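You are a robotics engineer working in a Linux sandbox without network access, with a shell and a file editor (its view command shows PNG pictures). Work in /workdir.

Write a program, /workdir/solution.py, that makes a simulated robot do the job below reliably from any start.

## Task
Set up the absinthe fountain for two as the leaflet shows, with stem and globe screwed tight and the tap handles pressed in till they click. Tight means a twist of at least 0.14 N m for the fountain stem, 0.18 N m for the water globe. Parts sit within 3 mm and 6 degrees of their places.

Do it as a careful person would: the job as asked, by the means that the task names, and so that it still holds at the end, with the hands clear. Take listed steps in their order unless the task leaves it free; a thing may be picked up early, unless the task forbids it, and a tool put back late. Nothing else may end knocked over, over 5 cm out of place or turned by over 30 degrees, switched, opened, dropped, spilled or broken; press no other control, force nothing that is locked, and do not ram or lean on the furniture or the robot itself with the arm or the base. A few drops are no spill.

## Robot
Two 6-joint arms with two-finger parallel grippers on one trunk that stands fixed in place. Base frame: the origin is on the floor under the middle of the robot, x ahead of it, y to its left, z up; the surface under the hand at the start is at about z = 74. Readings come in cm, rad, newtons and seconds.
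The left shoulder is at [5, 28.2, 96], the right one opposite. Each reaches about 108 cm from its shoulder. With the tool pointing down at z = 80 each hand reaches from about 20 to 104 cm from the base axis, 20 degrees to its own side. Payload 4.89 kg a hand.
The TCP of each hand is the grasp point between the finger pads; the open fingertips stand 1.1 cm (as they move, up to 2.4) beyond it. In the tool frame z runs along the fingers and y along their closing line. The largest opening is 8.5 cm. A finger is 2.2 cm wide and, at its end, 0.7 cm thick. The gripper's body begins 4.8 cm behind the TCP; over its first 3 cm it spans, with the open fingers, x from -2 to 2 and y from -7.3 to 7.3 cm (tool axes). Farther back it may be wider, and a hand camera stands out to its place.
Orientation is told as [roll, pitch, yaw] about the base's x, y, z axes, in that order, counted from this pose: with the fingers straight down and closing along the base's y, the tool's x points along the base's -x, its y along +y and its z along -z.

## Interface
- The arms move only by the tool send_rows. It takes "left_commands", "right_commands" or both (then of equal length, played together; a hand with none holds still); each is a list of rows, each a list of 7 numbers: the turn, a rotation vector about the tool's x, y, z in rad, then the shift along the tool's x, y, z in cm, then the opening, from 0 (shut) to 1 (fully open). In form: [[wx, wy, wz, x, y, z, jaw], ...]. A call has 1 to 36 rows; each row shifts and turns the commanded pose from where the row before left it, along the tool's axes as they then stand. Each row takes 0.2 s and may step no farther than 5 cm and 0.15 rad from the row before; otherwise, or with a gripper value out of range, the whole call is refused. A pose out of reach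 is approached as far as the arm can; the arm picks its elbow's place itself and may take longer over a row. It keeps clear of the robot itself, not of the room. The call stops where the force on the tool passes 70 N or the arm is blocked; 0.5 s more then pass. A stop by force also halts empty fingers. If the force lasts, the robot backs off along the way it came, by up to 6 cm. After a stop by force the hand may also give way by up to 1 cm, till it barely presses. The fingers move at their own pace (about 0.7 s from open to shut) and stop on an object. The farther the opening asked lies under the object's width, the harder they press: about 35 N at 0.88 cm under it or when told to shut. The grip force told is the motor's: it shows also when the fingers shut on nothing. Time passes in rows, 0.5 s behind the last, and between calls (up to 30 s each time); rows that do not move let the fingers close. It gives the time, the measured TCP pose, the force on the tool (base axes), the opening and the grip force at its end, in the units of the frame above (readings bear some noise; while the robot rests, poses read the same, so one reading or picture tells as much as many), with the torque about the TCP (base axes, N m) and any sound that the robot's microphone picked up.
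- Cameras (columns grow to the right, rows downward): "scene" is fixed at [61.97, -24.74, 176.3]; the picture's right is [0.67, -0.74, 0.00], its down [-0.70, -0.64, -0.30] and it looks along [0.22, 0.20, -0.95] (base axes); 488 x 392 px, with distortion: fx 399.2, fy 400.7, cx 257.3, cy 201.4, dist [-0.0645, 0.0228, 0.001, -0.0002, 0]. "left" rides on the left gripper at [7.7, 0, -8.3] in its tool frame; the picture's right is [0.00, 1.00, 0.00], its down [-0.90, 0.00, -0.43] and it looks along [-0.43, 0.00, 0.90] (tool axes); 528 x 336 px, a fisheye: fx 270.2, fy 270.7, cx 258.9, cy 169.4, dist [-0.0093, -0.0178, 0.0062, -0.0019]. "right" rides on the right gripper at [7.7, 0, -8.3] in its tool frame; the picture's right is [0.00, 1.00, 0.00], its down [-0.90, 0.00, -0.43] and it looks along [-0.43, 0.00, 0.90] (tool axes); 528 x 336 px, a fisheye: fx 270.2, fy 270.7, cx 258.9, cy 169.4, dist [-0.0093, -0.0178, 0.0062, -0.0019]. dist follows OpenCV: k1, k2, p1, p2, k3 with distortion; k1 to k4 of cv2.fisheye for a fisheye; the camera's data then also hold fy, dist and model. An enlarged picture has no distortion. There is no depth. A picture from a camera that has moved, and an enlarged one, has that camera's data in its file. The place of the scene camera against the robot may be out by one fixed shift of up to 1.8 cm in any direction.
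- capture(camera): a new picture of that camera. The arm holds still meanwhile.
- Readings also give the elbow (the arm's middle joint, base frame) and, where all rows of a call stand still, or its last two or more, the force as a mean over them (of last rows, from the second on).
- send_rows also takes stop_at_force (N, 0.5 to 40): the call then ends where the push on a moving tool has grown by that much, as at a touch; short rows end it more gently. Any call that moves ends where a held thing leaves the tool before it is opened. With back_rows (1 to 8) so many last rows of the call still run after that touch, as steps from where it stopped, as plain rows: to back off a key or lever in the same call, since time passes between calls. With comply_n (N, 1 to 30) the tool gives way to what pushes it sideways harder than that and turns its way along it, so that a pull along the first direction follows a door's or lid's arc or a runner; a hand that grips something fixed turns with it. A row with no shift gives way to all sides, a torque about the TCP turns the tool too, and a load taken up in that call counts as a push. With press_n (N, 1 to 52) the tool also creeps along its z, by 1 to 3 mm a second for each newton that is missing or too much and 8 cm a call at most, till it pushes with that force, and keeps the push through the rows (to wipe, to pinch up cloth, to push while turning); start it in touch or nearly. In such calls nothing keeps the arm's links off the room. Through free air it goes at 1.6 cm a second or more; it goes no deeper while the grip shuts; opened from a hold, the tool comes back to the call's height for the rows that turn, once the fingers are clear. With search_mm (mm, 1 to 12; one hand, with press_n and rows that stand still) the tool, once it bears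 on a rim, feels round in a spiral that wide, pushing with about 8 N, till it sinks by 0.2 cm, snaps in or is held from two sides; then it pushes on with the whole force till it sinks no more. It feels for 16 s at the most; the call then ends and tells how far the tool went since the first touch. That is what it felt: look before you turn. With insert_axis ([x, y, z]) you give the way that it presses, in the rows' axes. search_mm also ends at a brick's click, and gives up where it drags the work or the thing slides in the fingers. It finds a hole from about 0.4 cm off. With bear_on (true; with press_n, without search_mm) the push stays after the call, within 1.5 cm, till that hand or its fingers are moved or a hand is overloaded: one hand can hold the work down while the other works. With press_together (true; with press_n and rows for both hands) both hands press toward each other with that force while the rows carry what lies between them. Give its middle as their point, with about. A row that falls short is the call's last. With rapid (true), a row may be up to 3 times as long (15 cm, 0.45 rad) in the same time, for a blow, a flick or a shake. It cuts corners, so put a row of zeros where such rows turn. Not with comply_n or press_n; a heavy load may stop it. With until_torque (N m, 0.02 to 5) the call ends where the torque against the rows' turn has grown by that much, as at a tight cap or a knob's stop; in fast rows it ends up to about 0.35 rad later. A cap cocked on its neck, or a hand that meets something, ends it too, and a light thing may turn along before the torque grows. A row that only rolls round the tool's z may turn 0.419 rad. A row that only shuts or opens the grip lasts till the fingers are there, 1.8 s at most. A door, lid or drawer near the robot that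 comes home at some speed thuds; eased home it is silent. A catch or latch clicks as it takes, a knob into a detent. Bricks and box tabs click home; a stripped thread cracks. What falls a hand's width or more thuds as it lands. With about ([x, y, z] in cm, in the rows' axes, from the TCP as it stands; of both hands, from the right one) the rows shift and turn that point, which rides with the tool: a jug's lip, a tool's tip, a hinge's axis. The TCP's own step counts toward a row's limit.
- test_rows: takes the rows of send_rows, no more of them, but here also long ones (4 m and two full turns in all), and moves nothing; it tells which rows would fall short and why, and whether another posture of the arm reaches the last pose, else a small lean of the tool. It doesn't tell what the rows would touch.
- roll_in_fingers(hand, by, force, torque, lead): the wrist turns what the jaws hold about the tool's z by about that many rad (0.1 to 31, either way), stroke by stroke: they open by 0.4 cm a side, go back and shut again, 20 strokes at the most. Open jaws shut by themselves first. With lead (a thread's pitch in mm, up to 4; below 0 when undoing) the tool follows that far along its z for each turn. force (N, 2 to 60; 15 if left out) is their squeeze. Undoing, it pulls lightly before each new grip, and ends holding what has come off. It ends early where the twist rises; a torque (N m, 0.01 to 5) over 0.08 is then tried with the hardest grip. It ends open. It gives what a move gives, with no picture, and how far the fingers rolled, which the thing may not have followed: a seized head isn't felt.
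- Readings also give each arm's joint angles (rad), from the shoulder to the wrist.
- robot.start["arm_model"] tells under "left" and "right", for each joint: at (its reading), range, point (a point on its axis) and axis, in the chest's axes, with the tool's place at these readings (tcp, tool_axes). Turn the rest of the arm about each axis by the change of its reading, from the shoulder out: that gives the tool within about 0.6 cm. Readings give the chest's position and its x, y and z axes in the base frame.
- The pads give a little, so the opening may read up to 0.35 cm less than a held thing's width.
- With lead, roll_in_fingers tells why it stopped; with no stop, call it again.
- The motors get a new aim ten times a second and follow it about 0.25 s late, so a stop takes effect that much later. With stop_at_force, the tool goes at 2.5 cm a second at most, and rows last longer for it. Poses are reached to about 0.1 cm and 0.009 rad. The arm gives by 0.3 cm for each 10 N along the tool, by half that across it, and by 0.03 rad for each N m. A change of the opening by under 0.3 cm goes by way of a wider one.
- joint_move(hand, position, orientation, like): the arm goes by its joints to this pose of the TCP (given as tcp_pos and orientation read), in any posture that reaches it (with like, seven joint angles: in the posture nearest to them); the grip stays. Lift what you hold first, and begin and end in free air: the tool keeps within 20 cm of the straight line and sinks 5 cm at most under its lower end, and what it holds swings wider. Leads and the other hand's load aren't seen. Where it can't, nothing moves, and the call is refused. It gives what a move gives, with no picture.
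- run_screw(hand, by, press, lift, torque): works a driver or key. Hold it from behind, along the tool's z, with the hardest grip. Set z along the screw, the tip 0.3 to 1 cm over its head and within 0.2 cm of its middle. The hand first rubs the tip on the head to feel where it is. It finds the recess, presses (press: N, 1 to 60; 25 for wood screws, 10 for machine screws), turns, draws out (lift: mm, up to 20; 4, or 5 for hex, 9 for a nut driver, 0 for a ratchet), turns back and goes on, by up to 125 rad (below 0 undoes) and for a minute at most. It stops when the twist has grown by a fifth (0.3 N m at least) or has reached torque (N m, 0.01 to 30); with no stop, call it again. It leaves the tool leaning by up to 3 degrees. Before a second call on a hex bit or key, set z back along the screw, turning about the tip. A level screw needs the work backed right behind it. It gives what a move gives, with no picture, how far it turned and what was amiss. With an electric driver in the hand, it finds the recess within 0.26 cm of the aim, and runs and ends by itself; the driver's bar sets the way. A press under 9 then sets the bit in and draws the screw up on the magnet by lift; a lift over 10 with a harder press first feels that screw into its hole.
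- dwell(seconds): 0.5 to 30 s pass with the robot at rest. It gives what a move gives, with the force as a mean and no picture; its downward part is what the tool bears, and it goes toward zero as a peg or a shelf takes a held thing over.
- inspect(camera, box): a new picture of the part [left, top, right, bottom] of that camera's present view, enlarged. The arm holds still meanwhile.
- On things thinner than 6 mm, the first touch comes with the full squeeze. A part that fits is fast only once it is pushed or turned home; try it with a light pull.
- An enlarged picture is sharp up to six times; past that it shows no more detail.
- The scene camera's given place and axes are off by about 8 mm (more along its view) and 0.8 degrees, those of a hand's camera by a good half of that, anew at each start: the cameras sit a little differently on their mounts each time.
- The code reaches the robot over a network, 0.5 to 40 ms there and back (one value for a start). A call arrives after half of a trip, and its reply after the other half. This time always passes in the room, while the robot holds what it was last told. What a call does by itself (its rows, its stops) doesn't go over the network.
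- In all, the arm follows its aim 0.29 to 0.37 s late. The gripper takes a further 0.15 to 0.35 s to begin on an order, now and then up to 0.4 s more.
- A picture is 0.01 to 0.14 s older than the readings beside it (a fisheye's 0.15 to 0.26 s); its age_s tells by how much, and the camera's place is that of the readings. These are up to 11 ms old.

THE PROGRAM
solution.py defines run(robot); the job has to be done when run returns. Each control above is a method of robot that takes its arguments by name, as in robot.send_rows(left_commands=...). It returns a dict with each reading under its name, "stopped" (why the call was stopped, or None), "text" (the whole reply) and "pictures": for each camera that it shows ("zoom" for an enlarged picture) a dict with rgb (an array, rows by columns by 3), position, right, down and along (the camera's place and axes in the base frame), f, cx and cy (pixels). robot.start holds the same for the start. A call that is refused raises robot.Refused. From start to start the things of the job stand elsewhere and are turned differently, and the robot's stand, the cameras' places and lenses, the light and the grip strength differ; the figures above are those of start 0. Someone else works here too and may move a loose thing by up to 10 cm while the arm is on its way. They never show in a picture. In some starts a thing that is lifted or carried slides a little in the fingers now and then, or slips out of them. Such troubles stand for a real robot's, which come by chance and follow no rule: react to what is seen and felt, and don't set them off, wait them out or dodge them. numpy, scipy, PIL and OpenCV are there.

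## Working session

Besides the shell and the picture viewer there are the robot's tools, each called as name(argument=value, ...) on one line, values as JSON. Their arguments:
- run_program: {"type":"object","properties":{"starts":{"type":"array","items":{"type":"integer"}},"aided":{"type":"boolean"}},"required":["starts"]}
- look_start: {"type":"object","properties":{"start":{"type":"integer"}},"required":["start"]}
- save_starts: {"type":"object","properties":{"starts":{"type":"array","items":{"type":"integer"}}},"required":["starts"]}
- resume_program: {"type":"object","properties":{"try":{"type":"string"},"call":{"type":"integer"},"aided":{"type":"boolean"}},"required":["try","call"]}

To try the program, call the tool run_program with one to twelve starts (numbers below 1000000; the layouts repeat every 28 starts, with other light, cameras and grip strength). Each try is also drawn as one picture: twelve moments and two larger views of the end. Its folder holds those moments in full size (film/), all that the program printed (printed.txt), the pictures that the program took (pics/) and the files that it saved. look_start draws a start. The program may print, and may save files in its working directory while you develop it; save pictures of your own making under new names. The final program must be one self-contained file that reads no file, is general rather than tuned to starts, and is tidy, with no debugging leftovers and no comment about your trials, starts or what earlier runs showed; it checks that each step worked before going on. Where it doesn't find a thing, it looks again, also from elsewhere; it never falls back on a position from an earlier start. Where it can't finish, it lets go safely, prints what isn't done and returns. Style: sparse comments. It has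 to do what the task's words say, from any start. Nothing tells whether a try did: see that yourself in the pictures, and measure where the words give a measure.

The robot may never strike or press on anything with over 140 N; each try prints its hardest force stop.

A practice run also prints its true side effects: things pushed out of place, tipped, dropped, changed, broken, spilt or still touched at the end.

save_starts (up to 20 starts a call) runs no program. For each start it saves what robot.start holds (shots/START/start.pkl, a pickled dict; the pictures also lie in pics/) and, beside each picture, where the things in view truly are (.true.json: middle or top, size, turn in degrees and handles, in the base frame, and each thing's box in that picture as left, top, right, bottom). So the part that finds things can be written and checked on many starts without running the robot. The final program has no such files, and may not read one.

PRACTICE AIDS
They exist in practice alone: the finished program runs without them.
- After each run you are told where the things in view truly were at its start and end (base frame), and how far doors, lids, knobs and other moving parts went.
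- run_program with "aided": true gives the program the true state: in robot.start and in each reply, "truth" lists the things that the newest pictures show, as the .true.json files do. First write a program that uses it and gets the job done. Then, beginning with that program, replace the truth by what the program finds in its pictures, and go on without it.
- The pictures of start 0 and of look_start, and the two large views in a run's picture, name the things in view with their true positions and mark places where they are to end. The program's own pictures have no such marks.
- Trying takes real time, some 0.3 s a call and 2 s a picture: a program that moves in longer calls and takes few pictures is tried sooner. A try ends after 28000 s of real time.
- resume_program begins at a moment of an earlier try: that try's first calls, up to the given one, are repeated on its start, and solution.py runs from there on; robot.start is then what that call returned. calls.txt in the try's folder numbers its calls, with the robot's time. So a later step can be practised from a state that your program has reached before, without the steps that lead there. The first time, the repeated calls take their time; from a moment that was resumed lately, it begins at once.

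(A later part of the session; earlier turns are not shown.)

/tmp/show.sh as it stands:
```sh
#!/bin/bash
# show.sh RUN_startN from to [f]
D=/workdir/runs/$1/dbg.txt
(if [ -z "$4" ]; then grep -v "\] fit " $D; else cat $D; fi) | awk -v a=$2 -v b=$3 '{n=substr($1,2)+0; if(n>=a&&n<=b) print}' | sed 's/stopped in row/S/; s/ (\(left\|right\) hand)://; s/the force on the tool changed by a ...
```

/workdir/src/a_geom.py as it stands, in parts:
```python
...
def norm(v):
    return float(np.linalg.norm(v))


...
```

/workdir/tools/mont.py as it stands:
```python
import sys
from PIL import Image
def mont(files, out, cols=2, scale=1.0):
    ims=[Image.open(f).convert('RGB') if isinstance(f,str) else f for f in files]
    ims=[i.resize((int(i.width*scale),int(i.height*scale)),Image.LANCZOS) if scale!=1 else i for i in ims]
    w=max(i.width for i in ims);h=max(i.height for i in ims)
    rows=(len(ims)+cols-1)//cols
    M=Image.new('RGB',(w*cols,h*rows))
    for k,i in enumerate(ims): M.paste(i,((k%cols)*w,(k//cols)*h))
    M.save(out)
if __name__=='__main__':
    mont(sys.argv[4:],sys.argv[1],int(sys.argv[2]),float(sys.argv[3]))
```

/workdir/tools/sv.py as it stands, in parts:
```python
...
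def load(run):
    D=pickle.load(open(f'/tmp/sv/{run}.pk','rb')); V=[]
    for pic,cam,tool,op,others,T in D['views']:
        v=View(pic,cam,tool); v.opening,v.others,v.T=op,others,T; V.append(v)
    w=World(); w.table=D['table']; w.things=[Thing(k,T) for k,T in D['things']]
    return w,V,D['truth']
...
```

```bash
cd /workdir; grep -n "> screw\|TROUBLE\|DROPPED" runs/012_start{0,4,6,10,11,17}/dbg.txt | cut -d: -f1,3- | sed 's/runs.012_//; s/.dbg.txt//' | cut -c1-150; /tmp/show.sh 012_start6 62 150 | cut -c1-130
```

```text
start0:[57 151s] > screw
start0:[219 516s] TROUBLE handle the handle did not click
start0:[265 604s] TROUBLE handle the handle did not click
start0:[311 693s] TROUBLE handle the handle did not click
start0:[311 693s] DROPPED ['handle']
start0:[359 782s] TROUBLE handle the handle did not click
start0:[406 873s] TROUBLE handle the handle did not click
start0:[452 963s] TROUBLE handle the handle did not click
start0:[452 963s] DROPPED ['handle']
start0:[540 1094s] TROUBLE globe the globe does not go down onto its place
start0:[557 1145s] TROUBLE globe the globe is no longer where it was seen
start0:[598 1247s] TROUBLE globe the globe met something over its place
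start0:[598 1247s] DROPPED ['globe', 'basket', 'lid']
start0:[750 1565s] TROUBLE sugar no grip takes the sugar to its place
start0:[752 1565s] TROUBLE sugar no grip takes the sugar to its place
start0:[754 1565s] TROUBLE sugar no grip takes the sugar to its place
start0:[754 1565s] DROPPED ['sugar']
start4:[93 239s] > screw
start4:[249 588s] TROUBLE handle the handle did not click
start4:[295 681s] TROUBLE handle the handle did not click
start4:[342 774s] TROUBLE handle the handle did not click
start4:[342 774s] DROPPED ['handle']
start4:[393 867s] TROUBLE handle the handle did not click
start4:[439 956s] TROUBLE handle the handle did not click
start4:[485 1044s] TROUBLE handle the handle did not click
start4:[485 1044s] DROPPED ['handle']
start4:[493 1064s] TROUBLE globe the globe is no longer where it was seen
start4:[509 1110s] TROUBLE globe no grip takes the globe to its place
start4:[511 1110s] TROUBLE globe no grip takes the globe to its place
start4:[511 1110s] DROPPED ['globe', 'basket', 'lid']
start6:[79 197s] > screw
start6:[225 546s] TROUBLE handle the handle did not click
start6:[272 642s] TROUBLE handle the handle did not click
start6:[284 678s] TROUBLE handle no hand can get at the handle
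start6:[284 678s] DROPPED ['handle']
start6:[330 756s] TROUBLE handle the handle did not click
start6:[377 851s] TROUBLE handle the handle did not click
start6:[425 947s] TROUBLE handle the handle did not click
start6:[425 947s] DROPPED ['handle']
start6:[477 1040s] > screw
start6:[609 1362s] TROUBLE bar no hand can get at the bar
start6:[617 1382s] TROUBLE bar no hand can get at the bar
start6:[625 1402s] TROUBLE bar no hand can get at the bar
start6:[625 1402s] DROPPED ['bar']
start6:[746 1650s] TROUBLE spoon no grip takes the spoon to its place
start6:[748 1650s] TROUBLE spoon no grip takes the spoon to its place
start6:[750 1650s] TROUBLE spoon no grip takes the spoon to its place
start6:[750 1650s] DROPPED ['spoon', 'sugar']
start6:[752 1650s] TROUBLE spoon no grip takes the spoon to its place
start6:[754 1650s] TROUBLE spoon no grip takes the spoon to its place
start6:[756 1650s] TROUBLE spoon no grip takes the spoon to its place
start6:[756 1650s] DROPPED ['spoon', 'sugar']
start10:[55 151s] > screw
start10:[190 460s] TROUBLE handle the handle slipped out of the fingers
start10:[206 508s] TROUBLE handle no grip takes the handle to its place
start10:[208 508s] TROUBLE handle no grip takes the handle to its place
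start10:[208 508s] DROPPED ['handle']
start10:[210 508s] TROUBLE handle no grip takes the handle to its place
start10:[212 508s] TROUBLE handle no grip takes the handle to its place
start10:[214 508s] TROUBLE handle no grip takes the handle to its place
start10:[214 508s] DROPPED ['handle']
start10:[321 695s] TROUBLE globe the globe does not go down onto its place
start10:[361 786s] > screw
start10:[449 1018s] TROUBLE bar no hand can get at the bar
start10:[457 1036s] TROUBLE bar no hand can get at the bar
start10:[465 1054s] TROUBLE bar no hand can get at the bar
start10:[465 1054s] DROPPED ['bar']
start10:[562 1254s] TROUBLE glass the glass slipped out of the fingers
start10:[632 1414s] TROUBLE spoon the spoon slipped out of the fingers
start10:[633 1415s] TROUBLE spoon the right arm was stopped on its way: stopped in row 1 (right hand): the held thing left the tool; the commanded pos
start11:[57 148s] > screw
start11:[189 460s] TROUBLE handle the handle did not click
start11:[235 548s] TROUBLE handle the handle did not click
start11:[281 635s] TROUBLE handle the handle did not click
start11:[281 635s] DROPPED ['handle']
start11:[331 731s] TROUBLE handle the handle did not click
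start11:[377 816s] TROUBLE handle the handle did not click
start11:[424 901s] TROUBLE handle the handle did not click
start11:[424 901s] DROPPED ['handle']
start11:[454 962s] > screw
start11:[570 1244s] > screw
start11:[607 1318s] > screw
start17:[78 216s] > screw
start17:[225 547s] TROUBLE handle the handle did not click
start17:[271 635s] TROUBLE handle the handle did not click
start17:[317 724s] TROUBLE handle the handle did not click
start17:[317 724s] DROPPED ['handle']
start17:[374 824s] TROUBLE handle the handle did not click
start17:[420 911s] TROUBLE handle the handle did not click
start17:[466 998s] TROUBLE handle the handle did not click
start17:[466 998s] DROPPED ['handle']
start17:[485 1050s] TROUBLE globe the globe met something over its place
start17:[492 1072s] TROUBLE globe the globe met something over its place
start17:[498 1087s] TROUBLE globe the globe met something over its place
start17:[498 1087s] DROPPED ['globe', 'basket', 'lid']
start17:[504 1101s] TROUBLE glass the globe met something over its place
start17:[510 1116s] TROUBLE glass the globe met something over its place
start17:[516 1130s] TROUBLE glass the globe met something over its place
start17:[516 1130s] DROPPED ['glass', 'spoon', 'sugar']
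start17:[522 1145s] TROUBLE glass the globe met something over its place
start17:[528 1159s] TROUBLE glass the globe met something over its place
start17:[534 1173s] TROUBLE glass the globe met something over its place
start17:[534 1173s] DROPPED ['glass', 'spoon', 'sugar']
[62 169s] . l 24 [94.33 4.04 94.62] F [0.2 -0.2 -3.1] T [-0.03 0.02 0.04] w 2.28 27.1 
[62 169s] > watch
[63 174s] . r 23 [95.14 -14.19 89.74] F [0.3 -0.1 0.1] T [0.02 0.01 0.01] w 3.03 0.0 
[63 174s] < watch True
[63 174s] > measure_load
[66 176s] . l 4 f5 [94.29 4.06 93.62] F [0.1 0.1 -3.2] T [0.0 0.03 0.01] w 2.28 27.5 
[67 177s] . l 3 [94.21 4.08 93.65] F [-0.0 -0.2 -2.8] T [-0.01 0.03 -0.01] w 2.28 27.3 
[68 179s] . l 3 [94.21 4.03 93.7] F [-0.3 -0.1 -3.1] T [0.0 0.02 -0.01] w 2.28 26.9 
[68 179s] > measure_load
[71 180s] . l 3 f5 [94.38 4.07 93.46] F [0.0 -0.0 -2.9] T [-0.02 0.03 0.05] w 2.28 26.6 
[72 182s] . l 3 [94.25 4.01 93.47] F [0.3 0.2 -3.3] T [0.0 -0.02 0.02] w 2.28 27.3 
[73 183s] . l 3 [94.27 4.06 93.41] F [-0.1 0.2 -3.0] T [0.0 0.02 0.01] w 2.28 27.4 
[73 183s] > bed
[74 185s] . l 23 f3 [94.24 4.21 93.14] F [0.0 -1.0 -2.3] T [-0.02 0.03 -0.04] w 2.28 26.8 S 7 
[75 186s] . l 3 [94.26 4.14 93.22] F [-0.1 0.1 -3.0] T [0.04 0.02 0.01] w 2.28 27.0 
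[76 189s] . l 21 f3 [94.24 4.03 92.48] F [1.8 -1.7 -2.2] T [0.05 0.16 -0.01] w 2.28 27.6 S 11 
[77 190s] . l 3 [94.25 4.06 92.69] F [-0.2 -0.3 -4.3] T [0.0 0.04 -0.04] w 2.28 27.4 
[78 192s] . l 15 f3 [94.2 4.12 92.48] F [0.1 -0.4 -1.5] T [-0.04 0.01 0.02] w 2.28 27.7 S 5 
[78 192s] < bed 0.629
[79 197s] . r 23 [41.0 -23.23 123.8] F [-0.2 0.1 -0.3] T [0.02 0.0 0.02] w 3.03 0.1 
[79 197s] > screw
[80 203s] . l 25 t0.11 [95.12 5.43 92.49] F [-2.8 2.0 -6.4] T [0.29 -0.12 0.02] w 2.28 27.1 
[81 205s] . l 1 [95.09 5.43 92.48] F [-1.0 0.6 -1.3] T [-0.03 -0.01 0.01] w 4.92 0.0 
[82 210s] . l 19 [94.22 4.09 92.65] F [-0.1 0.2 -0.1] T [-0.03 -0.02 -0.01] w 4.92 0.1 
[83 211s] . l 1 [94.26 4.04 92.67] F [1.1 -1.0 0.2] T [0.07 0.06 0.03] w 2.31 27.3 
[84 217s] . l 25 t0.11 [95.08 5.41 92.62] F [-4.7 3.1 0.8] T [0.05 -0.1 -0.01] w 2.31 28.0 
[85 219s] . l 1 [95.06 5.42 92.61] F [-0.2 0.1 -0.2] T [-0.04 0.0 0.0] w 4.95 0.0 
[86 224s] . l 19 [94.24 4.04 92.59] F [-0.1 -0.0 -0.0] T [-0.01 -0.02 0.01] w 4.95 0.0 
[87 225s] . l 1 [94.24 4.03 92.59] F [0.3 -0.3 0.0] T [0.0 -0.01 0.01] w 2.25 27.5 
[88 231s] . l 25 t0.11 [95.13 5.41 92.61] F [-4.9 3.6 0.2] T [0.06 -0.01 -0.02] w 2.25 27.7 
[89 234s] . l 1 [95.07 5.42 92.57] F [-0.3 0.3 -0.1] T [0.01 0.0 -0.03] w 4.91 0.0 
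[90 238s] . l 19 [94.27 3.99 92.68] F [-0.0 0.0 0.1] T [-0.01 -0.01 -0.02] w 4.91 0.0 
[91 240s] . l 1 [94.27 3.99 92.68] F [0.3 -0.5 0.1] T [0.08 0.02 -0.03] w 2.28 27.7 
[92 245s] . l 25 t0.11 [95.19 5.38 92.66] F [-5.1 2.0 0.1] T [0.19 -0.03 -0.02] w 2.28 28.1 
[93 248s] . l 1 [95.16 5.39 92.65] F [-0.2 0.5 -0.3] T [-0.01 -0.01 0.03] w 4.9 0.0 
[94 252s] . l 19 [94.45 3.76 92.7] F [0.4 0.4 0.4] T [-0.03 -0.03 0.01] w 4.9 0.0 
[95 254s] . l 1 [94.43 3.9 92.72] F [-1.2 1.9 0.2] T [0.03 0.0 0.02] w 2.26 27.4 
[96 259s] . l 25 t0.11 [95.29 5.25 92.69] F [-4.4 1.6 0.2] T [0.05 0.05 -0.03] w 2.26 27.9 
[97 261s] . l 1 [95.24 5.26 92.67] F [-0.1 0.1 0.0] T [0.0 0.05 0.01] w 4.89 0.1 
[98 266s] . l 19 [94.44 3.94 92.74] F [-0.0 0.3 -0.3] T [0.01 -0.01 -0.03] w 4.89 0.1 
[99 267s] . l 1 [94.44 3.92 92.74] F [0.4 -0.4 -0.1] T [0.06 0.06 -0.05] w 2.26 27.8 
[100 273s] . l 25 t0.11 [95.25 5.28 92.7] F [-3.9 2.4 0.5] T [0.12 0.09 -0.03] w 2.26 27.3 
[101 275s] . l 1 [95.24 5.28 92.69] F [0.0 0.2 -0.1] T [-0.03 0.0 -0.02] w 4.9 0.2 
[102 280s] . l 19 [94.5 3.91 92.82] F [0.3 -0.1 -0.1] T [0.02 -0.04 -0.02] w 4.9 0.1 
[103 281s] . l 1 [94.48 3.93 92.83] F [-0.5 0.9 0.3] T [0.08 0.03 0.0] w 2.29 28.5 
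[104 288s] . l 25 t0.11 [95.26 5.23 92.79] F [-5.2 3.1 1.6] T [0.12 -0.03 -0.02] w 2.29 27.4 
[105 290s] . l 1 [95.24 5.23 92.79] F [-0.1 0.4 -0.0] T [-0.01 -0.02 0.0] w 4.9 0.1 
[106 294s] . l 19 [94.48 3.82 92.82] F [-0.0 0.1 -0.1] T [0.01 -0.02 0.03] w 4.9 0.1 
[107 296s] . l 1 [94.47 3.87 92.82] F [-0.7 1.3 0.0] T [0.06 0.09 0.04] w 2.22 28.1 
[108 302s] . l 25 t0.11 [95.37 5.18 92.8] F [-5.0 3.0 0.0] T [0.08 0.02 -0.01] w 2.22 27.4 
[109 304s] . l 1 [95.34 5.19 92.78] F [-0.4 0.3 -0.4] T [0.0 0.01 0.01] w 4.91 0.0 
[110 308s] . l 19 [94.59 3.75 92.9] F [0.3 0.3 -0.3] T [0.0 0.02 0.02] w 4.91 0.0 
[111 310s] . l 1 [94.55 3.81 92.91] F [-1.2 0.9 0.0] T [0.07 0.07 0.04] w 2.28 28.1 
[112 316s] . l 25 t0.11 [95.34 5.15 92.88] F [-2.9 3.2 1.4] T [0.07 0.15 -0.01] w 2.28 27.6 
[113 318s] . l 1 [95.41 5.05 92.88] F [-0.7 1.1 0.4] T [-0.02 -0.02 -0.02] w 4.88 0.0 
[114 322s] . l 19 [94.58 3.88 92.83] F [-0.5 0.1 0.2] T [-0.01 -0.03 -0.01] w 4.88 0.1 
[115 324s] . l 1 [94.59 3.84 92.84] F [0.3 -0.8 -0.0] T [0.11 0.12 0.03] w 2.27 28.3 
[116 330s] . l 25 t0.11 [95.43 5.13 92.82] F [-3.2 2.5 -0.2] T [0.12 0.19 0.02] w 2.27 27.6 
[117 332s] . l 1 [95.53 5.08 92.9] F [-0.9 0.8 -1.2] T [0.01 0.02 0.04] w 4.87 0.1 
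[118 336s] . l 19 [94.62 3.69 92.91] F [0.0 0.1 -0.1] T [0.01 -0.04 0.04] w 4.91 0.1 
[119 338s] . l 1 [94.6 3.74 92.91] F [-0.9 0.9 0.1] T [0.08 0.05 0.01] w 2.27 28.2 
[120 344s] . l 25 t0.11 [95.56 5.11 92.88] F [-3.1 2.6 0.1] T [0.12 0.17 -0.01] w 2.27 27.9 
[121 345s] . l 1 [95.64 5.06 92.9] F [-0.8 1.0 -0.2] T [0.0 -0.03 -0.02] w 4.93 0.0 
[122 350s] . l 19 [94.63 3.68 93.01] F [0.2 0.1 0.1] T [0.0 0.03 0.01] w 4.93 0.1 
[123 351s] . l 1 [94.65 3.62 93.0] F [1.0 -1.3 -0.0] T [0.01 0.0 -0.03] w 2.3 28.0 
[124 358s] . l 25 t0.11 [95.61 5.16 92.96] F [-1.4 2.5 2.1] T [0.02 0.0 -0.04] w 2.23 27.7 S 25 the torque grew by the amount aske
[125 359s] . l 1 [95.61 5.16 92.96] F [0.2 0.1 0.1] T [0.0 -0.01 -0.05] w 4.94 0.1 
[126 364s] . l 19 [94.24 4.11 92.08] F [0.1 0.5 0.2] T [0.0 0.02 -0.05] w 4.94 0.0 
[127 365s] . l 1 [94.24 3.92 92.14] F [1.2 -2.8 0.6] T [0.05 -0.09 -0.09] w 2.28 29.1 
[128 367s] . l 25 t0.11 [94.13 4.39 92.12] F [-0.1 -1.7 0.9] T [0.12 0.05 -0.28] w 2.25 27.7 S 7 the torque grew by the amount ask
[128 367s] > tighten
[129 368s] . l 3 [94.13 4.4 92.12] F [0.8 -0.8 2.3] T [0.01 -0.01 0.24] w 2.25 27.9 
[129 368s] > twist_on
[130 370s] . l 2 [94.13 4.4 92.12] F [1.3 -0.9 2.7] T [0.05 -0.04 0.18] w 2.25 27.1 
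[131 371s] . l 2 [94.13 4.4 92.12] F [1.2 -0.9 2.6] T [0.05 -0.07 0.21] w 2.25 28.2 
[132 372s] . l 2 [94.13 4.4 92.12] F [1.0 -0.4 2.7] T [0.04 0.0 0.19] w 2.25 27.6 
[132 372s] < twist_on 0.201
[133 373s] . l 3 [94.11 4.43 92.11] F [0.3 -0.2 2.5] T [0.03 -0.06 0.29] w 2.25 27.3 
[133 373s] > twist_on
[134 374s] . l 2 [94.11 4.43 92.11] F [0.0 -0.6 2.5] T [0.0 -0.05 0.23] w 2.25 27.8 
[135 375s] . l 2 [94.11 4.43 92.11] F [0.4 -0.1 2.7] T [-0.01 -0.01 0.23] w 2.25 28.0 
[136 376s] . l 2 [94.11 4.43 92.11] F [0.3 -0.0 2.5] T [-0.01 -0.04 0.26] w 2.25 27.5 
[136 376s] < twist_on 0.242
[136 376s] < tighten 1.0
[136 376s] > let_go
[137 378s] . l 1 [94.11 4.45 92.01] F [0.2 -0.2 0.6] T [-0.01 -0.03 0.02] w 4.91 0.1 
[138 382s] . l 17 f2.5 [88.53 3.55 95.99] F [0.1 -0.2 0.0] T [-0.02 -0.03 0.02] w 4.91 0.0 
[139 386s] . l 20 [40.51 22.88 123.96] F [-0.4 0.0 0.0] T [-0.04 0.03 0.0] w 4.91 0.0 
[139 386s] > check_base
[141 386s] > look_again
[142 392s] . l 20 [85.98 10.78 97.55] F [0.1 0.0 -0.2] T [0.02 -0.04 -0.01] w 4.91 0.0 
[142 392s] > watch
[143 397s] . r 22 [93.09 -5.57 94.06] F [0.2 0.2 -0.2] T [-0.02 0.0 0.03] w 3.03 0.0 
[143 397s] < watch True
[143 397s] > check
[145 397s] < CHECK stem seen True done True miss [0.0 0.0 0.0] [0.0 -0.0 -0.0]
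[146 402s] . l 20 [40.74 23.09 123.96] F [-0.5 0.2 -0.2] T [0.03 -0.02 0.0] w 4.91 0.1 
[147 407s] . r 22 [41.12 -23.32 123.76] F [-0.4 -0.0 -0.4] T [0.04 -0.02 0.0] w 3.03 0.0 
[147 407s] > check_base
[149 407s] PLAN bar right pitch 38 hold 0 arc 0 True at [69.7 9.5 75.1] wall 934 cpu 89
[150 412s] . r 21 [66.84 5.66 82.19] F [0.0 0.1 0.3] T [0.04 -0.01 -0.01] w 5.24 0.0 
```

```bash
cd /workdir; export W=200; /tmp/show.sh 012_start10 174 206; echo ...; /tmp/show.sh 012_start10 552 564; echo ...; /tmp/show.sh 012_start10 620 660
```

```text
[174 424s] . l 36 f3 [83.49 -2.0 98.35] F [0.3 0.4 -1.9] T [-0.01 -0.01 0.04] w 3.6 31.4 S 15 
[175 425s] . l 3 [83.47 -1.99 98.36] F [2.6 -1.6 -3.2] T [-0.02 -0.05 0.03] w 3.6 32.0 
[176 432s] . l 35 f3 [83.47 -2.1 95.78] F [0.6 0.4 -3.1] T [0.03 -0.01 0.04] w 3.6 32.4 S 34 
[176 432s] < bed 0.024
[176 432s] > let_go
[177 433s] . l 1 [83.47 -2.1 95.79] F [-0.2 -0.2 -0.8] T [0.04 0.0 0.0] w 5.22 0.0 
[178 437s] . l 17 f2.5 [83.69 2.25 101.36] F [0.3 0.4 0.2] T [-0.02 0.0 0.0] w 5.22 0.2 
[178 437s] > check
[180 437s] < CHECK bar seen True done True miss [0.0 -0.0 0.0] [0.0 0.0 0.0]
[181 441s] . r 15 [41.02 -23.24 123.87] F [-0.4 0.0 0.1] T [-0.03 0.0 0.01] w 8.53 0.0 
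[182 446s] . l 20 [40.93 23.46 123.91] F [-0.0 0.1 0.1] T [0.04 -0.01 -0.01] w 5.22 0.1 
[182 446s] > check_base
[184 446s] PLAN handle left pitch 22 hold 0 arc 0 True at [72.2 -5.0 75.9] wall 1009 cpu 96
[185 452s] . l 22 [68.91 -6.03 85.53] F [-0.1 -0.3 -0.1] T [-0.02 0.03 0.01] w 2.42 0.1 
[187 455s] . l 16 f4 [71.42 -5.27 79.31] F [0.0 0.1 0.3] T [0.03 0.03 0.0] w 2.42 0.1 
[188 457s] . l 3 [71.51 -5.2 78.99] F [0.0 0.2 0.0] T [0.03 -0.02 0.01] w 2.42 0.1 
[189 458s] . l 1 [71.53 -5.2 78.86] F [-0.0 0.0 0.1] T [0.02 -0.01 0.0] w 0.6 33.1 
[190 460s] . l 9 f12 [71.54 -5.28 81.4] F [-0.2 -0.2 0.0] T [0.01 -0.01 0.01] w 0.0 27.3 S 9 the held thing left the tool; 
[190 460s] TROUBLE handle the handle slipped out of the fingers
[191 466s] . l 23 [40.99 23.54 123.92] F [-0.1 0.1 0.2] T [-0.01 0.0 0.01] w 0.0 27.1 
[191 466s] > check_base
[193 466s] > search
[194 470s] . r 18 [66.91 -7.83 95.98] F [-0.0 0.1 -0.2] T [-0.06 -0.01 0.02] w 8.53 0.0 
[196 476s] . r 25 [85.0 -12.06 91.6] F [-0.4 -0.1 0.4] T [0.0 0.0 0.03] w 8.53 0.0 
[198 482s] . r 29 [41.02 -23.21 123.75] F [0.2 -0.1 -0.3] T [0.01 0.0 0.0] w 8.53 0.1 
[199 487s] . l 20 [74.85 5.17 94.63] F [-0.2 -0.1 -0.1] T [0.01 0.03 -0.01] w 0.0 27.3 
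[201 490s] . l 13 [78.25 -3.38 96.36] F [-0.1 -0.2 -0.2] T [-0.02 -0.02 -0.01] w 0.0 26.8 
[203 495s] . l 24 [40.98 23.54 124.06] F [-0.1 0.1 -0.1] T [0.02 0.03 0.01] w 0.0 28.3 
[204 502s] . r 21 [64.75 4.42 86.49] F [0.1 -0.0 -0.2] T [0.04 -0.03 -0.02] w 8.53 0.1 
[206 508s] . r 21 [41.07 -23.34 123.8] F [-0.1 -0.2 0.3] T [0.0 -0.02 -0.01] w 8.53 0.1 
[206 508s] TROUBLE handle no grip takes the handle to its place
[206 508s] > check_base
...
[552 1228s] . l 19 [40.8 23.39 123.88] F [-0.1 -0.2 -0.1] T [0.03 0.01 0.01] w 3.35 0.0 
[553 1233s] . r 24 [41.0 -23.34 123.93] F [-0.2 -0.0 0.2] T [0.01 0.0 -0.05] w 8.51 0.0 
[553 1233s] > check_base
[555 1233s] PLAN glass right pitch 46 hold 0 arc 120 True at [85.0 -29.8 79.3] wall 2183 cpu 161
[556 1238s] . r 19 [79.36 -29.97 89.81] F [0.1 -0.0 0.0] T [-0.02 0.0 -0.01] w 8.51 0.1 
[558 1243s] . r 16 f4 [84.08 -29.7 85.2] F [0.1 0.0 -0.1] T [-0.02 0.02 0.03] w 8.51 0.0 
[559 1244s] . r 3 [84.54 -29.74 85.12] F [0.1 0.0 0.1] T [-0.02 -0.04 -0.03] w 8.51 0.1 
[560 1246s] . r 1 [84.53 -29.73 85.13] F [0.1 -0.1 0.1] T [-0.02 0.02 -0.01] w 5.61 16.4 
[561 1248s] . r 9 f12 [84.58 -29.72 87.67] F [0.1 0.3 -1.0] T [-0.01 -0.03 0.01] w 5.61 17.9 
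[561 1248s] > put
[562 1254s] . r 29 [83.15 -14.35 89.89] F [-0.4 -0.3 -0.3] T [0.03 0.0 0.01] w 5.01 0.1 S 26 the held thing left the tool; 
[562 1254s] TROUBLE glass the glass slipped out of the fingers
[563 1259s] . r 25 [40.9 -23.47 123.88] F [-0.1 -0.3 -0.3] T [0.0 0.03 0.01] w 5.08 0.0 
[563 1259s] > check_base
...
[620 1391s] . r 17 f2.5 [73.1 8.14 94.2] F [-0.2 0.1 -0.0] T [0.01 -0.02 0.03] w 2.36 0.1 
[620 1391s] > check
[622 1391s] < CHECK spoon seen True done True miss [-0.03 -0.02 -0.08] [0.6 -0.4 0.3]
[623 1396s] . r 21 [40.93 -23.19 124.13] F [0.0 -0.3 0.0] T [-0.01 -0.06 0.03] w 2.36 0.1 
[624 1400s] . l 18 [40.78 23.27 123.75] F [-0.2 0.1 -0.3] T [0.0 0.05 0.0] w 3.35 0.1 
[624 1400s] > check_base
[626 1400s] PLAN spoon right pitch 38 hold 0 arc 135 True at [68.0 -33.5 75.2] wall 2390 cpu 175
[627 1405s] . r 18 [66.88 -40.84 82.6] F [0.1 0.1 -0.5] T [0.02 0.02 0.0] w 2.33 0.1 
[629 1409s] . r 16 f4 [67.38 -36.88 77.4] F [0.1 -0.2 -0.0] T [0.02 -0.01 -0.02] w 2.33 0.1 
[630 1410s] . r 3 [67.57 -36.74 77.17] F [-0.3 0.0 0.0] T [-0.03 0.01 0.01] w 2.33 0.1 
[631 1412s] . r 1 [67.57 -36.74 77.17] F [0.1 -0.2 -0.2] T [0.02 0.01 0.04] w 0.94 33.8 
[632 1414s] . r 9 f12 [67.58 -36.67 79.69] F [-0.2 0.0 -0.2] T [0.03 0.0 0.01] w 0.0 24.0 
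[632 1414s] TROUBLE spoon the spoon slipped out of the fingers
[633 1415s] . r 18 [67.58 -36.68 79.68] F [-0.1 -0.7 0.1] T [-0.02 0.0 0.0] w 0.0 24.5 S 1 the held thing left the tool; 
[633 1415s] TROUBLE spoon the right arm was stopped on its way: S 1 the held thing left the tool; 
[634 1419s] . r 18 [40.97 -23.53 123.96] F [-0.3 -0.0 -0.1] T [-0.04 0.03 -0.03] w 0.0 23.8 
[634 1419s] > check_base
[636 1419s] > search
[637 1423s] . r 14 [61.98 -33.47 96.2] F [-0.3 -0.2 0.0] T [0.03 0.0 0.05] w 0.0 24.2 
[639 1428s] . r 23 [75.45 -41.04 94.47] F [-0.2 0.2 0.1] T [-0.01 -0.03 0.01] w 0.0 24.6 
[641 1433s] . r 20 [41.18 -23.46 124.08] F [-0.2 0.2 -0.2] T [0.01 0.01 0.0] w 0.0 23.9 
[642 1438s] . l 25 [71.74 -19.37 91.59] F [0.1 -0.0 0.1] T [-0.03 0.03 -0.03] w 3.35 0.1 
[644 1441s] . l 11 [62.6 -24.43 94.13] F [0.1 0.0 -0.0] T [-0.01 0.0 -0.01] w 3.35 0.1 
[646 1447s] . l 25 [40.76 23.22 123.64] F [0.2 0.2 -0.2] T [-0.01 0.0 0.0] w 3.35 0.2 
[647 1452s] . r 17 [62.63 -38.87 85.9] F [0.0 0.1 -0.3] T [-0.04 0.01 0.01] w 0.0 24.6 
[649 1456s] . r 17 [41.12 -23.42 124.15] F [-0.4 0.1 -0.1] T [-0.01 -0.04 -0.02] w 0.0 24.2 
[649 1456s] PLAN spoon right pitch 30 hold 0 arc 135 True at [68.0 -33.6 75.2] wall 2452 cpu 178
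[650 1461s] . r 18 [66.99 -40.11 83.02] F [0.1 -0.0 -0.3] T [-0.04 -0.03 0.06] w 2.4 0.0 
[652 1465s] . r 16 f4 [67.44 -36.92 77.49] F [0.3 0.2 -0.0] T [0.0 0.02 0.0] w 2.4 0.1 
[653 1466s] . r 3 [67.59 -36.78 77.16] F [0.2 0.1 0.1] T [0.03 -0.02 0.01] w 2.4 0.1 
[654 1467s] . r 3 [67.53 -36.55 77.16] F [0.1 -0.1 0.2] T [-0.03 0.01 -0.01] w 2.4 0.0 
[655 1468s] . r 3 [67.52 -36.7 77.17] F [-0.0 0.2 0.1] T [0.03 -0.01 -0.02] w 2.4 0.1 
[656 1470s] . r 1 [67.52 -36.7 77.17] F [-0.2 -0.1 0.1] T [-0.03 -0.03 -0.01] w 0.96 33.8 
[657 1472s] . r 9 f12 [67.55 -36.71 79.65] F [0.2 0.1 -0.1] T [0.03 -0.01 0.03] w 0.96 33.8 
[657 1472s] > put
[658 1478s] . r 26 [75.89 -11.62 90.06] F [-0.2 0.2 -0.5] T [-0.01 0.04 -0.01] w 0.96 33.9 
[658 1478s] > watch
[659 1482s] . l 19 [78.81 6.67 96.66] F [0.2 0.0 -0.1] T [-0.03 -0.01 0.01] w 3.35 0.1 
[659 1482s] < watch True
[659 1482s] > measure_load
```

```bash
cd /workdir; export W=200; /tmp/show.sh 012_start4 486 511 f; cat /tmp/t3.py; python /tmp/t3.py 012_start4 380 510 | tail -30
```

```text
[486 1046s] . r 1 [75.26 -7.97 97.8] F [0.2 0.0 0.3] T [0.01 -0.01 -0.05] w 2.39 0.0 
[487 1050s] . r 16 f2.5 [70.62 -7.88 102.65] F [-0.3 -0.2 -0.2] T [0.01 0.0 0.02] w 2.39 0.0 
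[488 1053s] . r 15 [41.6 -23.46 123.29] F [-0.6 -0.2 -0.1] T [0.03 -0.01 0.0] w 2.39 0.1 
[489 1058s] . l 17 [41.08 23.43 124.11] F [-0.2 0.2 0.0] T [0.02 0.0 -0.02] w 2.4 0.0 
[489 1058s] > check_base
[491 1058s] fit base [85 86] share 0.58 moved [0.06 0.05 0.01] 0.0deg err [-0.01 0.04 -0.13] yaw -0 tilt 0.1/0
[491 1058s] PLAN globe right pitch 46 hold 0 arc 135 True at [104.8 -29.8 80.8] wall 1787 cpu 115
[492 1064s] . r 23 [100.51 -25.93 90.67] F [0.4 0.0 -0.0] T [-0.01 -0.02 -0.01] w 8.51 0.0 
[493 1064s] fit globe [87] share 0.04 moved [-0.11 -0.15 0.0] 1.1deg err [-2.42 11.19 1.45] yaw 0 tilt 0.0/56
[493 1064s] fit globe [87] share 0.04 moved [-0.01 -0.21 -0.0] 1.0deg err [-1.71 11.14 1.45] yaw 0 tilt 0.0/56
[493 1064s] fit globe [87] share 0.03 moved [-0.01 -0.18 -0.0] 0.4deg err [-2.91 11.17 1.45] yaw 0 tilt 0.0/56
[493 1064s] fit globe [87] share 0.02 moved [0.48 -0.37 0.0] 1.2deg err [-1.82 11.57 1.45] yaw 0 tilt 0.0/56
[493 1064s] fit globe [87] share 0.04 moved [-0.15 0.28 0.0] 2.8deg err [-2.46 11.03 1.45] yaw 0 tilt 0.0/56
[493 1064s] fit globe [87] share 0.02 moved [-0.37 0.31 0.0] 0.6deg err [-2.07 12.26 1.45] yaw 0 tilt 0.0/56
[493 1064s] fit globe [87] share 0.03 moved [-0.05 0.29 -0.0] 3.7deg err [-2.95 11.04 1.45] yaw 0 tilt 0.0/56
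[493 1064s] fit globe [87] share 0.04 moved [-0.15 0.27 -0.0] 1.6deg err [-1.85 11.02 1.45] yaw 0 tilt 0.0/56
[493 1064s] fit globe [87] share 0.02 moved [0.0 0.37 -0.0] 0.1deg err [-2.9 12.32 1.45] yaw 0 tilt 0.0/56
[493 1064s] TROUBLE globe the globe is no longer where it was seen
[494 1070s] . r 23 [40.92 -23.37 124.0] F [-0.4 0.1 -0.2] T [-0.03 0.01 -0.02] w 8.51 0.1 
[494 1070s] > check_base
[496 1070s] fit base [88 89] share 0.64 moved [0.14 0.03 0.0] 0.1deg err [0.06 0.02 -0.13] yaw -0 tilt 0.1/0
[496 1070s] > search
[497 1076s] . r 23 [94.15 -29.85 94.61] F [0.2 0.0 0.0] T [0.05 -0.02 0.0] w 8.51 0.1 
[499 1079s] . r 11 [90.28 -15.39 97.39] F [-0.0 0.4 0.3] T [0.04 0.0 0.03] w 8.51 0.1 
[501 1084s] . r 21 [40.89 -23.46 123.88] F [-0.1 0.1 -0.0] T [-0.03 0.0 0.01] w 8.51 0.0 
[502 1090s] . l 24 [70.91 -20.68 99.08] F [0.2 -0.1 0.3] T [0.01 -0.01 -0.04] w 2.4 0.0 
[504 1094s] . l 16 [87.29 0.52 99.09] F [-0.1 -0.1 0.2] T [-0.01 0.02 -0.01] w 2.4 0.1 
[506 1099s] . l 22 [41.08 23.51 124.13] F [0.0 0.2 -0.4] T [0.03 0.03 -0.02] w 2.4 0.0 
[507 1105s] . r 20 [90.07 -31.15 102.76] F [0.2 -0.1 -0.2] T [0.0 0.0 0.01] w 8.51 0.1 
[508 1105s] fit globe [94] share 0.65 moved [-0.5 0.05 -0.01] 5.4deg err [0.26 0.1 0.03] yaw 0 tilt 53.7/54
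[509 1110s] . r 20 [40.85 -23.4 123.99] F [-0.2 -0.0 -0.2] T [-0.01 0.02 -0.01] w 8.51 0.1 
[509 1110s] TROUBLE globe no grip takes the globe to its place
[509 1110s] > check_base
[511 1110s] fit base [95 96] share 0.57 moved [0.06 0.02 0.01] 0.0deg err [-0.01 0.01 -0.12] yaw -0 tilt 0.1/0
[511 1110s] TROUBLE globe no grip takes the globe to its place
[511 1110s] DROPPED ['globe' 'basket' 'lid']
[511 1110s] > check_base
import pickle,sys
run,a,b=sys.argv[1],int(sys.argv[2]),int(sys.argv[3]); last=None
with open(f'/workdir/runs/{run}/log.pk','rb') as f:
    while True:
        try: e=pickle.load(f)
        except EOFError: break
        if a<=e['call']<=b:
            s=' | '.join(f"{u['name'].split()[1]} {u['centre']} y{u['yaw']} t{u['tilt']}" for n in ('fountain base','fountain stem','tap crossbar','water globe') for u in e['truth'] if u['name']==n)
            if s!=last: print(e['call'],e['tag'],s)
            last=s
print([u for u in e['truth'] if u['name']=='water globe'])
398 check_base base [82.7, -8.1, 76.6] y180.0 t0 | stem [82.7, -8.1, 87.2] y-39.0 t0 | crossbar [82.8, -8.1, 94.1] y-180.0 t0 | globe [104.6, -29.7, 80.7] y85.0 t0
444 check_base base [82.8, -8.1, 76.6] y180.0 t0 | stem [82.8, -8.1, 87.2] y-39.0 t0 | crossbar [82.8, -8.1, 94.1] y180.0 t0 | globe [104.6, -29.7, 80.7] y85.0 t0
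493 take base [82.8, -8.1, 76.6] y180.0 t0 | stem [82.8, -8.1, 87.2] y-39.0 t0 | crossbar [82.8, -8.1, 94.1] y180.0 t0 | globe [107.1, -41.1, 79.3] y83.0 t56
495 check_base base [82.8, -8.1, 76.6] y180.0 t0 | stem [82.8, -8.1, 87.2] y-39.0 t0 | crossbar [82.8, -8.1, 94.1] y180.0 t0 | globe [107.1, -41.4, 79.3] y84.0 t54
[{'name': 'water globe', 'centre': [107.1, -41.4, 79.3], 'size': [10.2, 10.0, 13.5], 'yaw': 84.0, 'tilt': 54, 'foot_top_z': [70.3, 88.4]}]
```

```bash
cd /workdir; ls runs/012_start4 | head -20; cat > /tmp/t4.py <<'E'
import pickle,sys,numpy as np
for run in sys.argv[1:]:
    print('==',run); seen={}
    with open(f'/workdir/runs/{run}/log.pk','rb') as f:
        while True:
            try: e=pickle.load(f)
            except EOFError: break
            if e['tag'] not in ('check_base','take','survey','search'): continue
            for u in e['truth']:
                L=seen.setdefault(u['name'],[]); c=np.array(u['centre'])
                if not L or min(np.linalg.norm(c-p) for p in L)>0.7:
                    if e['tag']!='survey': print(e['call'],e['tag'],u['name'],u['centre'],'tilt',u['tilt'])
                    L.append(c)
E
python /tmp/t4.py 012_start{0,4,6,10,11,17} 011_start{3,7,14}
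```

```text
calls.txt
dbg.txt
film
film.png
log.pk
pics
printed.txt
solution.py
== 012_start0
122 check_base fountain base [84.1, -2.0, 76.6] tilt 0
122 check_base fountain stem [84.1, -2.0, 87.2] tilt 0
171 check_base tap crossbar [84.1, -2.0, 94.1] tilt 0
224 check_base tap handle [84.0, -8.4, 95.5] tilt 0
364 check_base tap handle [84.3, 4.3, 95.5] tilt 0
554 check_base water globe [98.4, 23.9, 79.0] tilt 71
639 check_base absinthe glass [84.0, -11.8, 81.1] tilt 0
670 check_base absinthe glass [84.2, 7.7, 81.1] tilt 0
693 check_base slotted spoon [81.5, -11.7, 86.5] tilt 0
720 check_base slotted spoon [81.5, 7.8, 86.5] tilt 0
749 check_base sugar cube [84.3, -11.6, 87.4] tilt 0
== 012_start4
53 check_base sugar cube [58.9, -1.9, 74.8] tilt 0
71 check_base sugar cube [50.0, 1.0, 74.8] tilt 0
158 check_base fountain stem [82.7, -8.1, 87.2] tilt 0
206 check_base tap crossbar [82.7, -8.0, 94.1] tilt 0
254 check_base tap handle [89.0, -8.0, 95.5] tilt 0
398 check_base tap handle [76.4, -8.1, 95.5] tilt 0
493 take water globe [107.1, -41.1, 79.3] tilt 56
536 check_base absinthe glass [92.3, -7.9, 81.1] tilt 0
563 check_base absinthe glass [72.9, -8.0, 81.1] tilt 0
591 check_base slotted spoon [92.4, -5.5, 86.5] tilt 0
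616 check_base slotted spoon [73.0, -5.5, 86.5] tilt 0
645 check_base sugar cube [92.3, -8.0, 87.4] tilt 0
== 012_start6
53 check_base sugar cube [79.9, -2.1, 74.8] tilt 0
140 check_base fountain stem [95.4, 4.6, 87.2] tilt 0
178 check_base tap crossbar [95.4, 4.6, 94.1] tilt 0
230 check_base tap handle [97.3, 10.6, 95.5] tilt 0
335 check_base tap handle [93.7, -1.5, 95.5] tilt 0
602 check_base tap handle [98.4, 10.3, 95.5] tilt 0
602 check_base water globe [95.7, 4.4, 102.0] tilt 0
660 check_base ice basket [95.7, 4.4, 107.7] tilt 0
687 check_base fountain lid [95.8, 4.5, 110.9] tilt 0
717 check_base absinthe glass [98.3, 13.7, 81.1] tilt 0
745 check_base absinthe glass [92.7, -4.9, 81.1] tilt 0
== 012_start10
120 check_base fountain base [83.5, -2.8, 76.6] tilt 0
120 check_base fountain stem [83.5, -2.8, 87.2] tilt 0
183 check_base tap crossbar [83.5, -2.9, 94.1] tilt 0
192 check_base tap handle [72.8, -4.8, 75.1] tilt 68
235 check_base water globe [67.9, -1.3, 79.0] tilt 71
337 check_base water globe [67.2, -1.5, 79.0] tilt 71
442 check_base fountain base [82.5, -2.6, 76.6] tilt 0
442 check_base tap crossbar [82.4, -2.6, 94.1] tilt 0
442 check_base fountain stem [82.5, -2.6, 87.2] tilt 0
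442 check_base water globe [82.5, -2.6, 102.0] tilt 0
498 check_base ice basket [82.5, -2.7, 107.7] tilt 0
526 check_base fountain lid [82.4, -2.7, 110.9] tilt 0
554 check_base absinthe glass [83.2, 7.1, 81.1] tilt 0
564 check_base absinthe glass [86.3, -25.1, 76.7] tilt 88
601 check_base absinthe glass [81.5, -12.2, 81.1] tilt 0
625 check_base slotted spoon [80.7, 7.3, 86.5] tilt 0
675 check_base slotted spoon [79.0, -12.0, 86.5] tilt 0
701 check_base sugar cube [83.5, 7.0, 87.4] tilt 0
== 012_start11
37 take drying block [84.7, 44.0, 75.0] tilt 0
106 check_base fountain stem [78.7, 10.7, 87.2] tilt 0
142 check_base tap crossbar [78.8, 10.7, 94.1] tilt 0
194 check_base tap handle [83.2, 15.1, 95.5] tilt 0
336 check_base tap handle [74.5, 6.0, 95.5] tilt 0
547 check_base water globe [78.9, 10.9, 102.0] tilt 0
663 check_base ice basket [78.8, 10.9, 107.7] tilt 0
690 check_base fountain lid [78.8, 10.9, 110.9] tilt 0
713 check_base absinthe glass [85.9, 17.8, 81.1] tilt 0
737 check_base absinthe glass [71.7, 4.2, 81.1] tilt 0
766 check_base slotted spoon [84.1, 19.6, 86.5] tilt 0
793 check_base slotted spoon [70.1, 6.0, 86.5] tilt 0
== 012_start17
54 check_base sugar cube [62.1, 3.4, 74.8] tilt 0
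139 check_base fountain base [83.9, 2.5, 76.6] tilt 0
139 check_base fountain stem [83.9, 2.5, 87.2] tilt 0
178 check_base tap crossbar [84.0, 2.5, 94.1] tilt 0
230 check_base tap handle [84.2, 8.8, 95.5] tilt 0
379 check_base tap handle [83.4, -3.9, 95.5] tilt 0
471 check_base tap handle [85.0, 8.8, 95.5] tilt 0
== 011_start3
141 take fountain base [83.4, -5.8, 76.6] tilt 0
141 take fountain stem [83.4, -5.8, 87.2] tilt 0
169 take tap crossbar [91.0, -6.0, 75.9] tilt 90
199 take absinthe glass [86.0, -29.4, 79.3] tilt 0
199 take tap handle [87.1, -12.6, 76.6] tilt 106
229 take tap handle [83.9, 2.6, 77.7] tilt 0
== 011_start7
130 take fountain base [81.8, -2.0, 76.6] tilt 0
130 take fountain stem [81.8, -2.0, 87.2] tilt 0
== 011_start14
135 take fountain base [74.2, -7.4, 76.6] tilt 0
135 take fountain stem [74.2, -7.4, 87.2] tilt 0
```

```bash
cd /workdir; for s in 0 4 6 10 11 17; do echo -n "$s: "; grep -h "> screw\|< twist_on\|< tighten" runs/012_start$s/dbg.txt | sed 's/.*> screw/|/; s/.*< twist_on //; s/.*< tighten /=/' | tr '\n' ' '; echo; done; export W=150; /tmp/show.sh 012_start6 556 600 | grep -v twist_on; cat tools/dev.py | tail -40
```

```text
0: | 0.182 0.222 0.217 0.216 0.279 =1.0 
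4: | 0.145 0.157 0.174 0.207 0.236 =1.0 
6: | 0.201 0.242 =1.0 | 0.023 =0.0 0.12 0.132 0.151 0.184 0.227 0.15 0.197 0.25 0.262 =0.0 0.184 0.19 0.309 =1.0 
10: | 0.13 0.169 0.173 0.216 0.236 =1.0 | 0.138 0.155 0.181 0.175 0.202 0.188 0.208 0.288 =1.0 
11: | 0.249 =1.0 | 0.022 =0.0 0.11 0.127 0.142 0.185 0.165 0.187 0.205 0.245 0.29 =1.0 | 0.174 0.364 =1.0 | 0.192 0.477 =1.0 
17: | 0.181 0.209 0.222 0.238 =1.0 
[556 1280s] . l 2 [95.47 4.9 108.84] F [1.6 1.5 4.5] T [-0.01 -0.02 0.19] w 5.75 28.0 
[557 1281s] . l 2 [95.47 4.9 108.85] F [1.9 1.3 4.6] T [0.04 0.06 0.16] w 5.75 27.6 
[558 1282s] . l 2 [95.47 4.9 108.85] F [2.0 1.4 4.5] T [0.06 -0.01 0.12] w 5.75 27.6 
[559 1283s] . l 3 [95.52 4.91 108.84] F [-0.4 2.9 5.2] T [0.03 0.11 0.27] w 5.75 27.4 
[560 1284s] . l 2 [95.52 4.91 108.84] F [-0.3 2.7 5.1] T [0.05 0.14 0.21] w 5.75 27.4 
[561 1286s] . l 2 [95.52 4.91 108.84] F [-0.2 2.5 5.3] T [0.05 0.06 0.2] w 5.75 27.5 
[562 1287s] . l 2 [95.52 4.91 108.84] F [0.1 2.6 5.3] T [0.08 0.1 0.14] w 5.75 27.7 
[563 1288s] . l 3 [95.52 4.92 108.84] F [0.6 2.2 3.6] T [0.02 0.06 0.27] w 5.75 27.9 
[564 1289s] . l 2 [95.52 4.92 108.84] F [0.9 2.0 3.8] T [0.0 0.0 0.24] w 5.75 28.4 
[565 1290s] . l 2 [95.52 4.94 108.84] F [1.1 1.2 4.0] T [0.02 0.03 0.26] w 5.75 28.1 
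[566 1291s] . l 2 [95.52 4.94 108.84] F [0.9 0.4 4.0] T [-0.04 0.01 0.19] w 5.75 27.7 
[567 1293s] . l 3 [95.53 4.92 108.84] F [1.8 2.8 4.3] T [0.02 0.05 0.27] w 5.75 28.3 
[568 1294s] . l 2 [95.53 4.92 108.84] F [2.3 2.8 4.5] T [0.05 0.06 0.22] w 5.75 27.6 
[569 1295s] . l 2 [95.53 4.92 108.84] F [2.6 3.1 4.5] T [0.03 0.01 0.17] w 5.75 28.0 
[570 1296s] . l 2 [95.53 4.92 108.84] F [2.5 2.8 4.5] T [0.07 0.09 0.08] w 5.75 28.3 
[571 1297s] . l 3 [95.55 4.94 108.83] F [1.8 1.6 4.9] T [0.05 0.11 0.28] w 5.75 27.8 
[572 1298s] . l 2 [95.55 4.94 108.83] F [2.0 1.5 5.2] T [0.06 0.08 0.22] w 5.75 27.3 
[573 1299s] . l 2 [95.55 4.94 108.83] F [2.3 1.2 5.3] T [0.05 0.09 0.21] w 5.75 28.1 
[574 1300s] . l 2 [95.55 4.94 108.83] F [2.4 1.5 5.3] T [0.02 0.09 0.18] w 5.75 27.7 
[575 1302s] . l 3 [95.57 4.95 108.83] F [1.1 1.1 5.7] T [-0.01 0.06 0.31] w 5.75 27.9 
[576 1303s] . l 2 [95.57 4.95 108.83] F [1.3 1.1 5.7] T [0.01 0.05 0.3] w 5.75 27.9 
[577 1304s] . l 2 [95.57 4.95 108.83] F [1.4 0.8 5.8] T [0.02 0.1 0.23] w 5.75 27.8 
[578 1305s] . l 2 [95.57 4.94 108.83] F [1.6 1.1 5.7] T [-0.03 0.07 0.23] w 5.75 28.0 
[579 1306s] . l 3 [95.6 4.93 108.83] F [0.7 1.2 3.5] T [0.09 0.12 0.4] w 5.75 28.1 
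[580 1308s] . l 2 [95.6 4.93 108.83] F [0.7 1.4 3.8] T [0.05 0.05 0.31] w 5.75 27.6 
[581 1309s] . l 2 [95.6 4.92 108.83] F [0.8 1.2 4.0] T [0.02 0.06 0.26] w 5.75 27.9 
[582 1310s] . l 2 [95.6 4.93 108.83] F [1.1 1.1 4.1] T [0.11 0.02 0.22] w 5.75 27.8 
[582 1310s] < tighten 0.0
[583 1311s] . l 1 [95.6 4.94 108.84] F [0.4 -0.1 0.2] T [0.03 -0.01 0.0] w 8.54 0.1 
[584 1315s] . l 15 [95.06 4.52 108.95] F [-0.0 0.0 -0.0] T [0.02 -0.02 -0.03] w 8.54 0.1 
[585 1317s] . l 1 [95.04 4.22 109.04] F [1.2 -3.8 0.9] T [-0.04 -0.01 -0.06] w 5.72 25.8 
[586 1318s] . l 20 t0.11 [95.06 4.32 109.05] F [-0.2 -0.9 0.9] T [0.03 0.13 -0.28] w 5.63 24.7 S 3 the torque grew by the amount asked; 
[586 1318s] > tighten
[587 1319s] . l 3 [95.04 4.31 109.04] F [0.8 -0.4 1.8] T [0.03 -0.01 0.25] w 5.63 31.1 
[588 1320s] . l 2 [95.04 4.31 109.04] F [0.7 -0.6 2.2] T [0.01 -0.01 0.25] w 5.63 30.8 
[589 1321s] . l 2 [95.04 4.31 109.04] F [0.6 -0.6 2.6] T [0.01 0.02 0.14] w 5.63 30.7 
[590 1322s] . l 2 [95.04 4.31 109.04] F [0.4 -0.5 3.0] T [0.0 -0.02 0.15] w 5.63 31.1 
[591 1324s] . l 3 [95.02 4.34 109.04] F [1.4 -1.0 3.3] T [0.01 0.05 0.22] w 5.63 30.7 
[592 1325s] . l 2 [95.02 4.34 109.04] F [1.3 -0.5 2.9] T [0.0 0.0 0.23] w 5.63 31.1 
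[593 1326s] . l 2 [95.02 4.34 109.04] F [1.3 -0.8 2.9] T [0.04 0.05 0.19] w 5.63 30.4 
[594 1327s] . l 2 [95.02 4.34 109.04] F [1.1 -0.7 2.6] T [0.01 0.03 0.13] w 5.63 30.7 
[595 1328s] . l 3 [95.04 4.34 109.04] F [0.1 -0.2 4.3] T [0.01 0.04 0.45] w 5.63 30.6 
[596 1329s] . l 2 [95.04 4.34 109.04] F [0.2 -0.0 4.3] T [0.03 0.01 0.34] w 5.63 31.1 
[597 1330s] . l 2 [95.04 4.34 109.04] F [0.0 0.1 4.3] T [0.05 0.04 0.33] w 5.63 30.3 
[598 1332s] . l 2 [95.04 4.34 109.04] F [-0.1 0.4 3.9] T [0.03 0.04 0.26] w 5.63 30.8 
[598 1332s] < tighten 1.0
[598 1332s] > let_go
[599 1333s] . l 1 [95.03 4.34 109.04] F [0.1 0.1 0.5] T [-0.01 0.02 0.0] w 8.53 0.2 
[600 1338s] . l 17 f2.5 [89.37 3.61 112.82] F [-0.3 0.2 -0.0] T [0.01 0.03 0.0] w 8.53 0.0 
    with open(glob.glob(f'/workdir/runs/{run}/log.pk')[0],'rb') as f:
        while True:
            try: e=pickle.load(f)
            except EOFError: break
            v=View(e['pic'],e['cam'],e['tool']); v.opening,v.others,v.T,v.e=e['opening'],[np.r_[o[0],o[1]][None] if isinstance(o,tuple) else o for o in e['others']],e['T'],e; V.append(v)
    return V
def world_of(v):
    w=World(); w.table=v.e['table']; w.things=[Thing(k,T) for k,T in v.e['things']]; return w
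def plain(v,tag=''):
    im=Image.fromarray(v.rgb); im=im.rotate(180) if v.T[2,1]>0 else im
    ImageDraw.Draw(im).text((3,3),str(tag),fill=(255,0,255)); return im
def entry(run,call):
    with open(f'/workdir/runs/{run}/log.pk','rb') as f:
        while True:
            e=pickle.load(f)
            if e['call']>=call: return e
def world_at(run,call):
    e=entry(run,call); w=World(); w.table=e['table']; w.things=[Thing(k,T) for k,T in e['things']]
    for h,a in w.arms.items(): a.T=a.aim=home(h)
    return w
def why(w,hand,T,opening,near,skip=()):
    q=joints_for(hand,T); Tt,arm=arm_at(hand,q); b=gripper_balls(opening)
    P=np.vstack([apply(T,b[:,:3]),arm[0]]); r=np.r_[b[:,3]+np.where(np.arange(len(b))<PAD_BALLS,.05,.2),ARM_RADII+1]; out=[]
    for t in w.things:
        if t in skip: continue
        d=t.distance(P,r+3)-r
        if t in near: d=d*np.where(np.arange(len(d))<PAD_BALLS,20,2)
        out.append((round(float(d.min()),1),t.kind,int(d.argmin())))
    d=(P[:,2]-74-r)*np.where(np.arange(len(r))<PAD_BALLS,20,2); out.append((round(float(d.min()),1),'table',int(d.argmin())))
    out.append((round(float(w.slack(hand,q,opening,skip,near=near)[0]),1),'~all',-1))
    return min(out)
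def explain(w,t,T=None,rise=LIFT):
    T=t.T if T is None else T; S=Stances(w,t,T,rise); old,t.T=t.T,T; near=w.touching(t); print(t.kind,t.middle().round(1),'axis',T[:3,2].round(2),'ok',np.isfinite(S.score).sum((1,2)))
    for hand in HANDS:
        line=''
        for gi,(hold,G,_) in enumerate(S.grips):
            q=joints_for(hand,S.tools[gi]); ks=np.flatnonzero(joint_room(q)>0.12)
            if len(ks): r=max((why(w,hand,S.tools[gi,j],hold.open,near),j) for j in ks); line+=f" {math.degrees(math.acos(-G[2,2])):.0f}{'f' if G[2,0]>1e-3 else ''}:{r[0][1]}{r[0][2]}={r[0][0]}"
        print('  ',hand,line)
    t.T=old; return S
```

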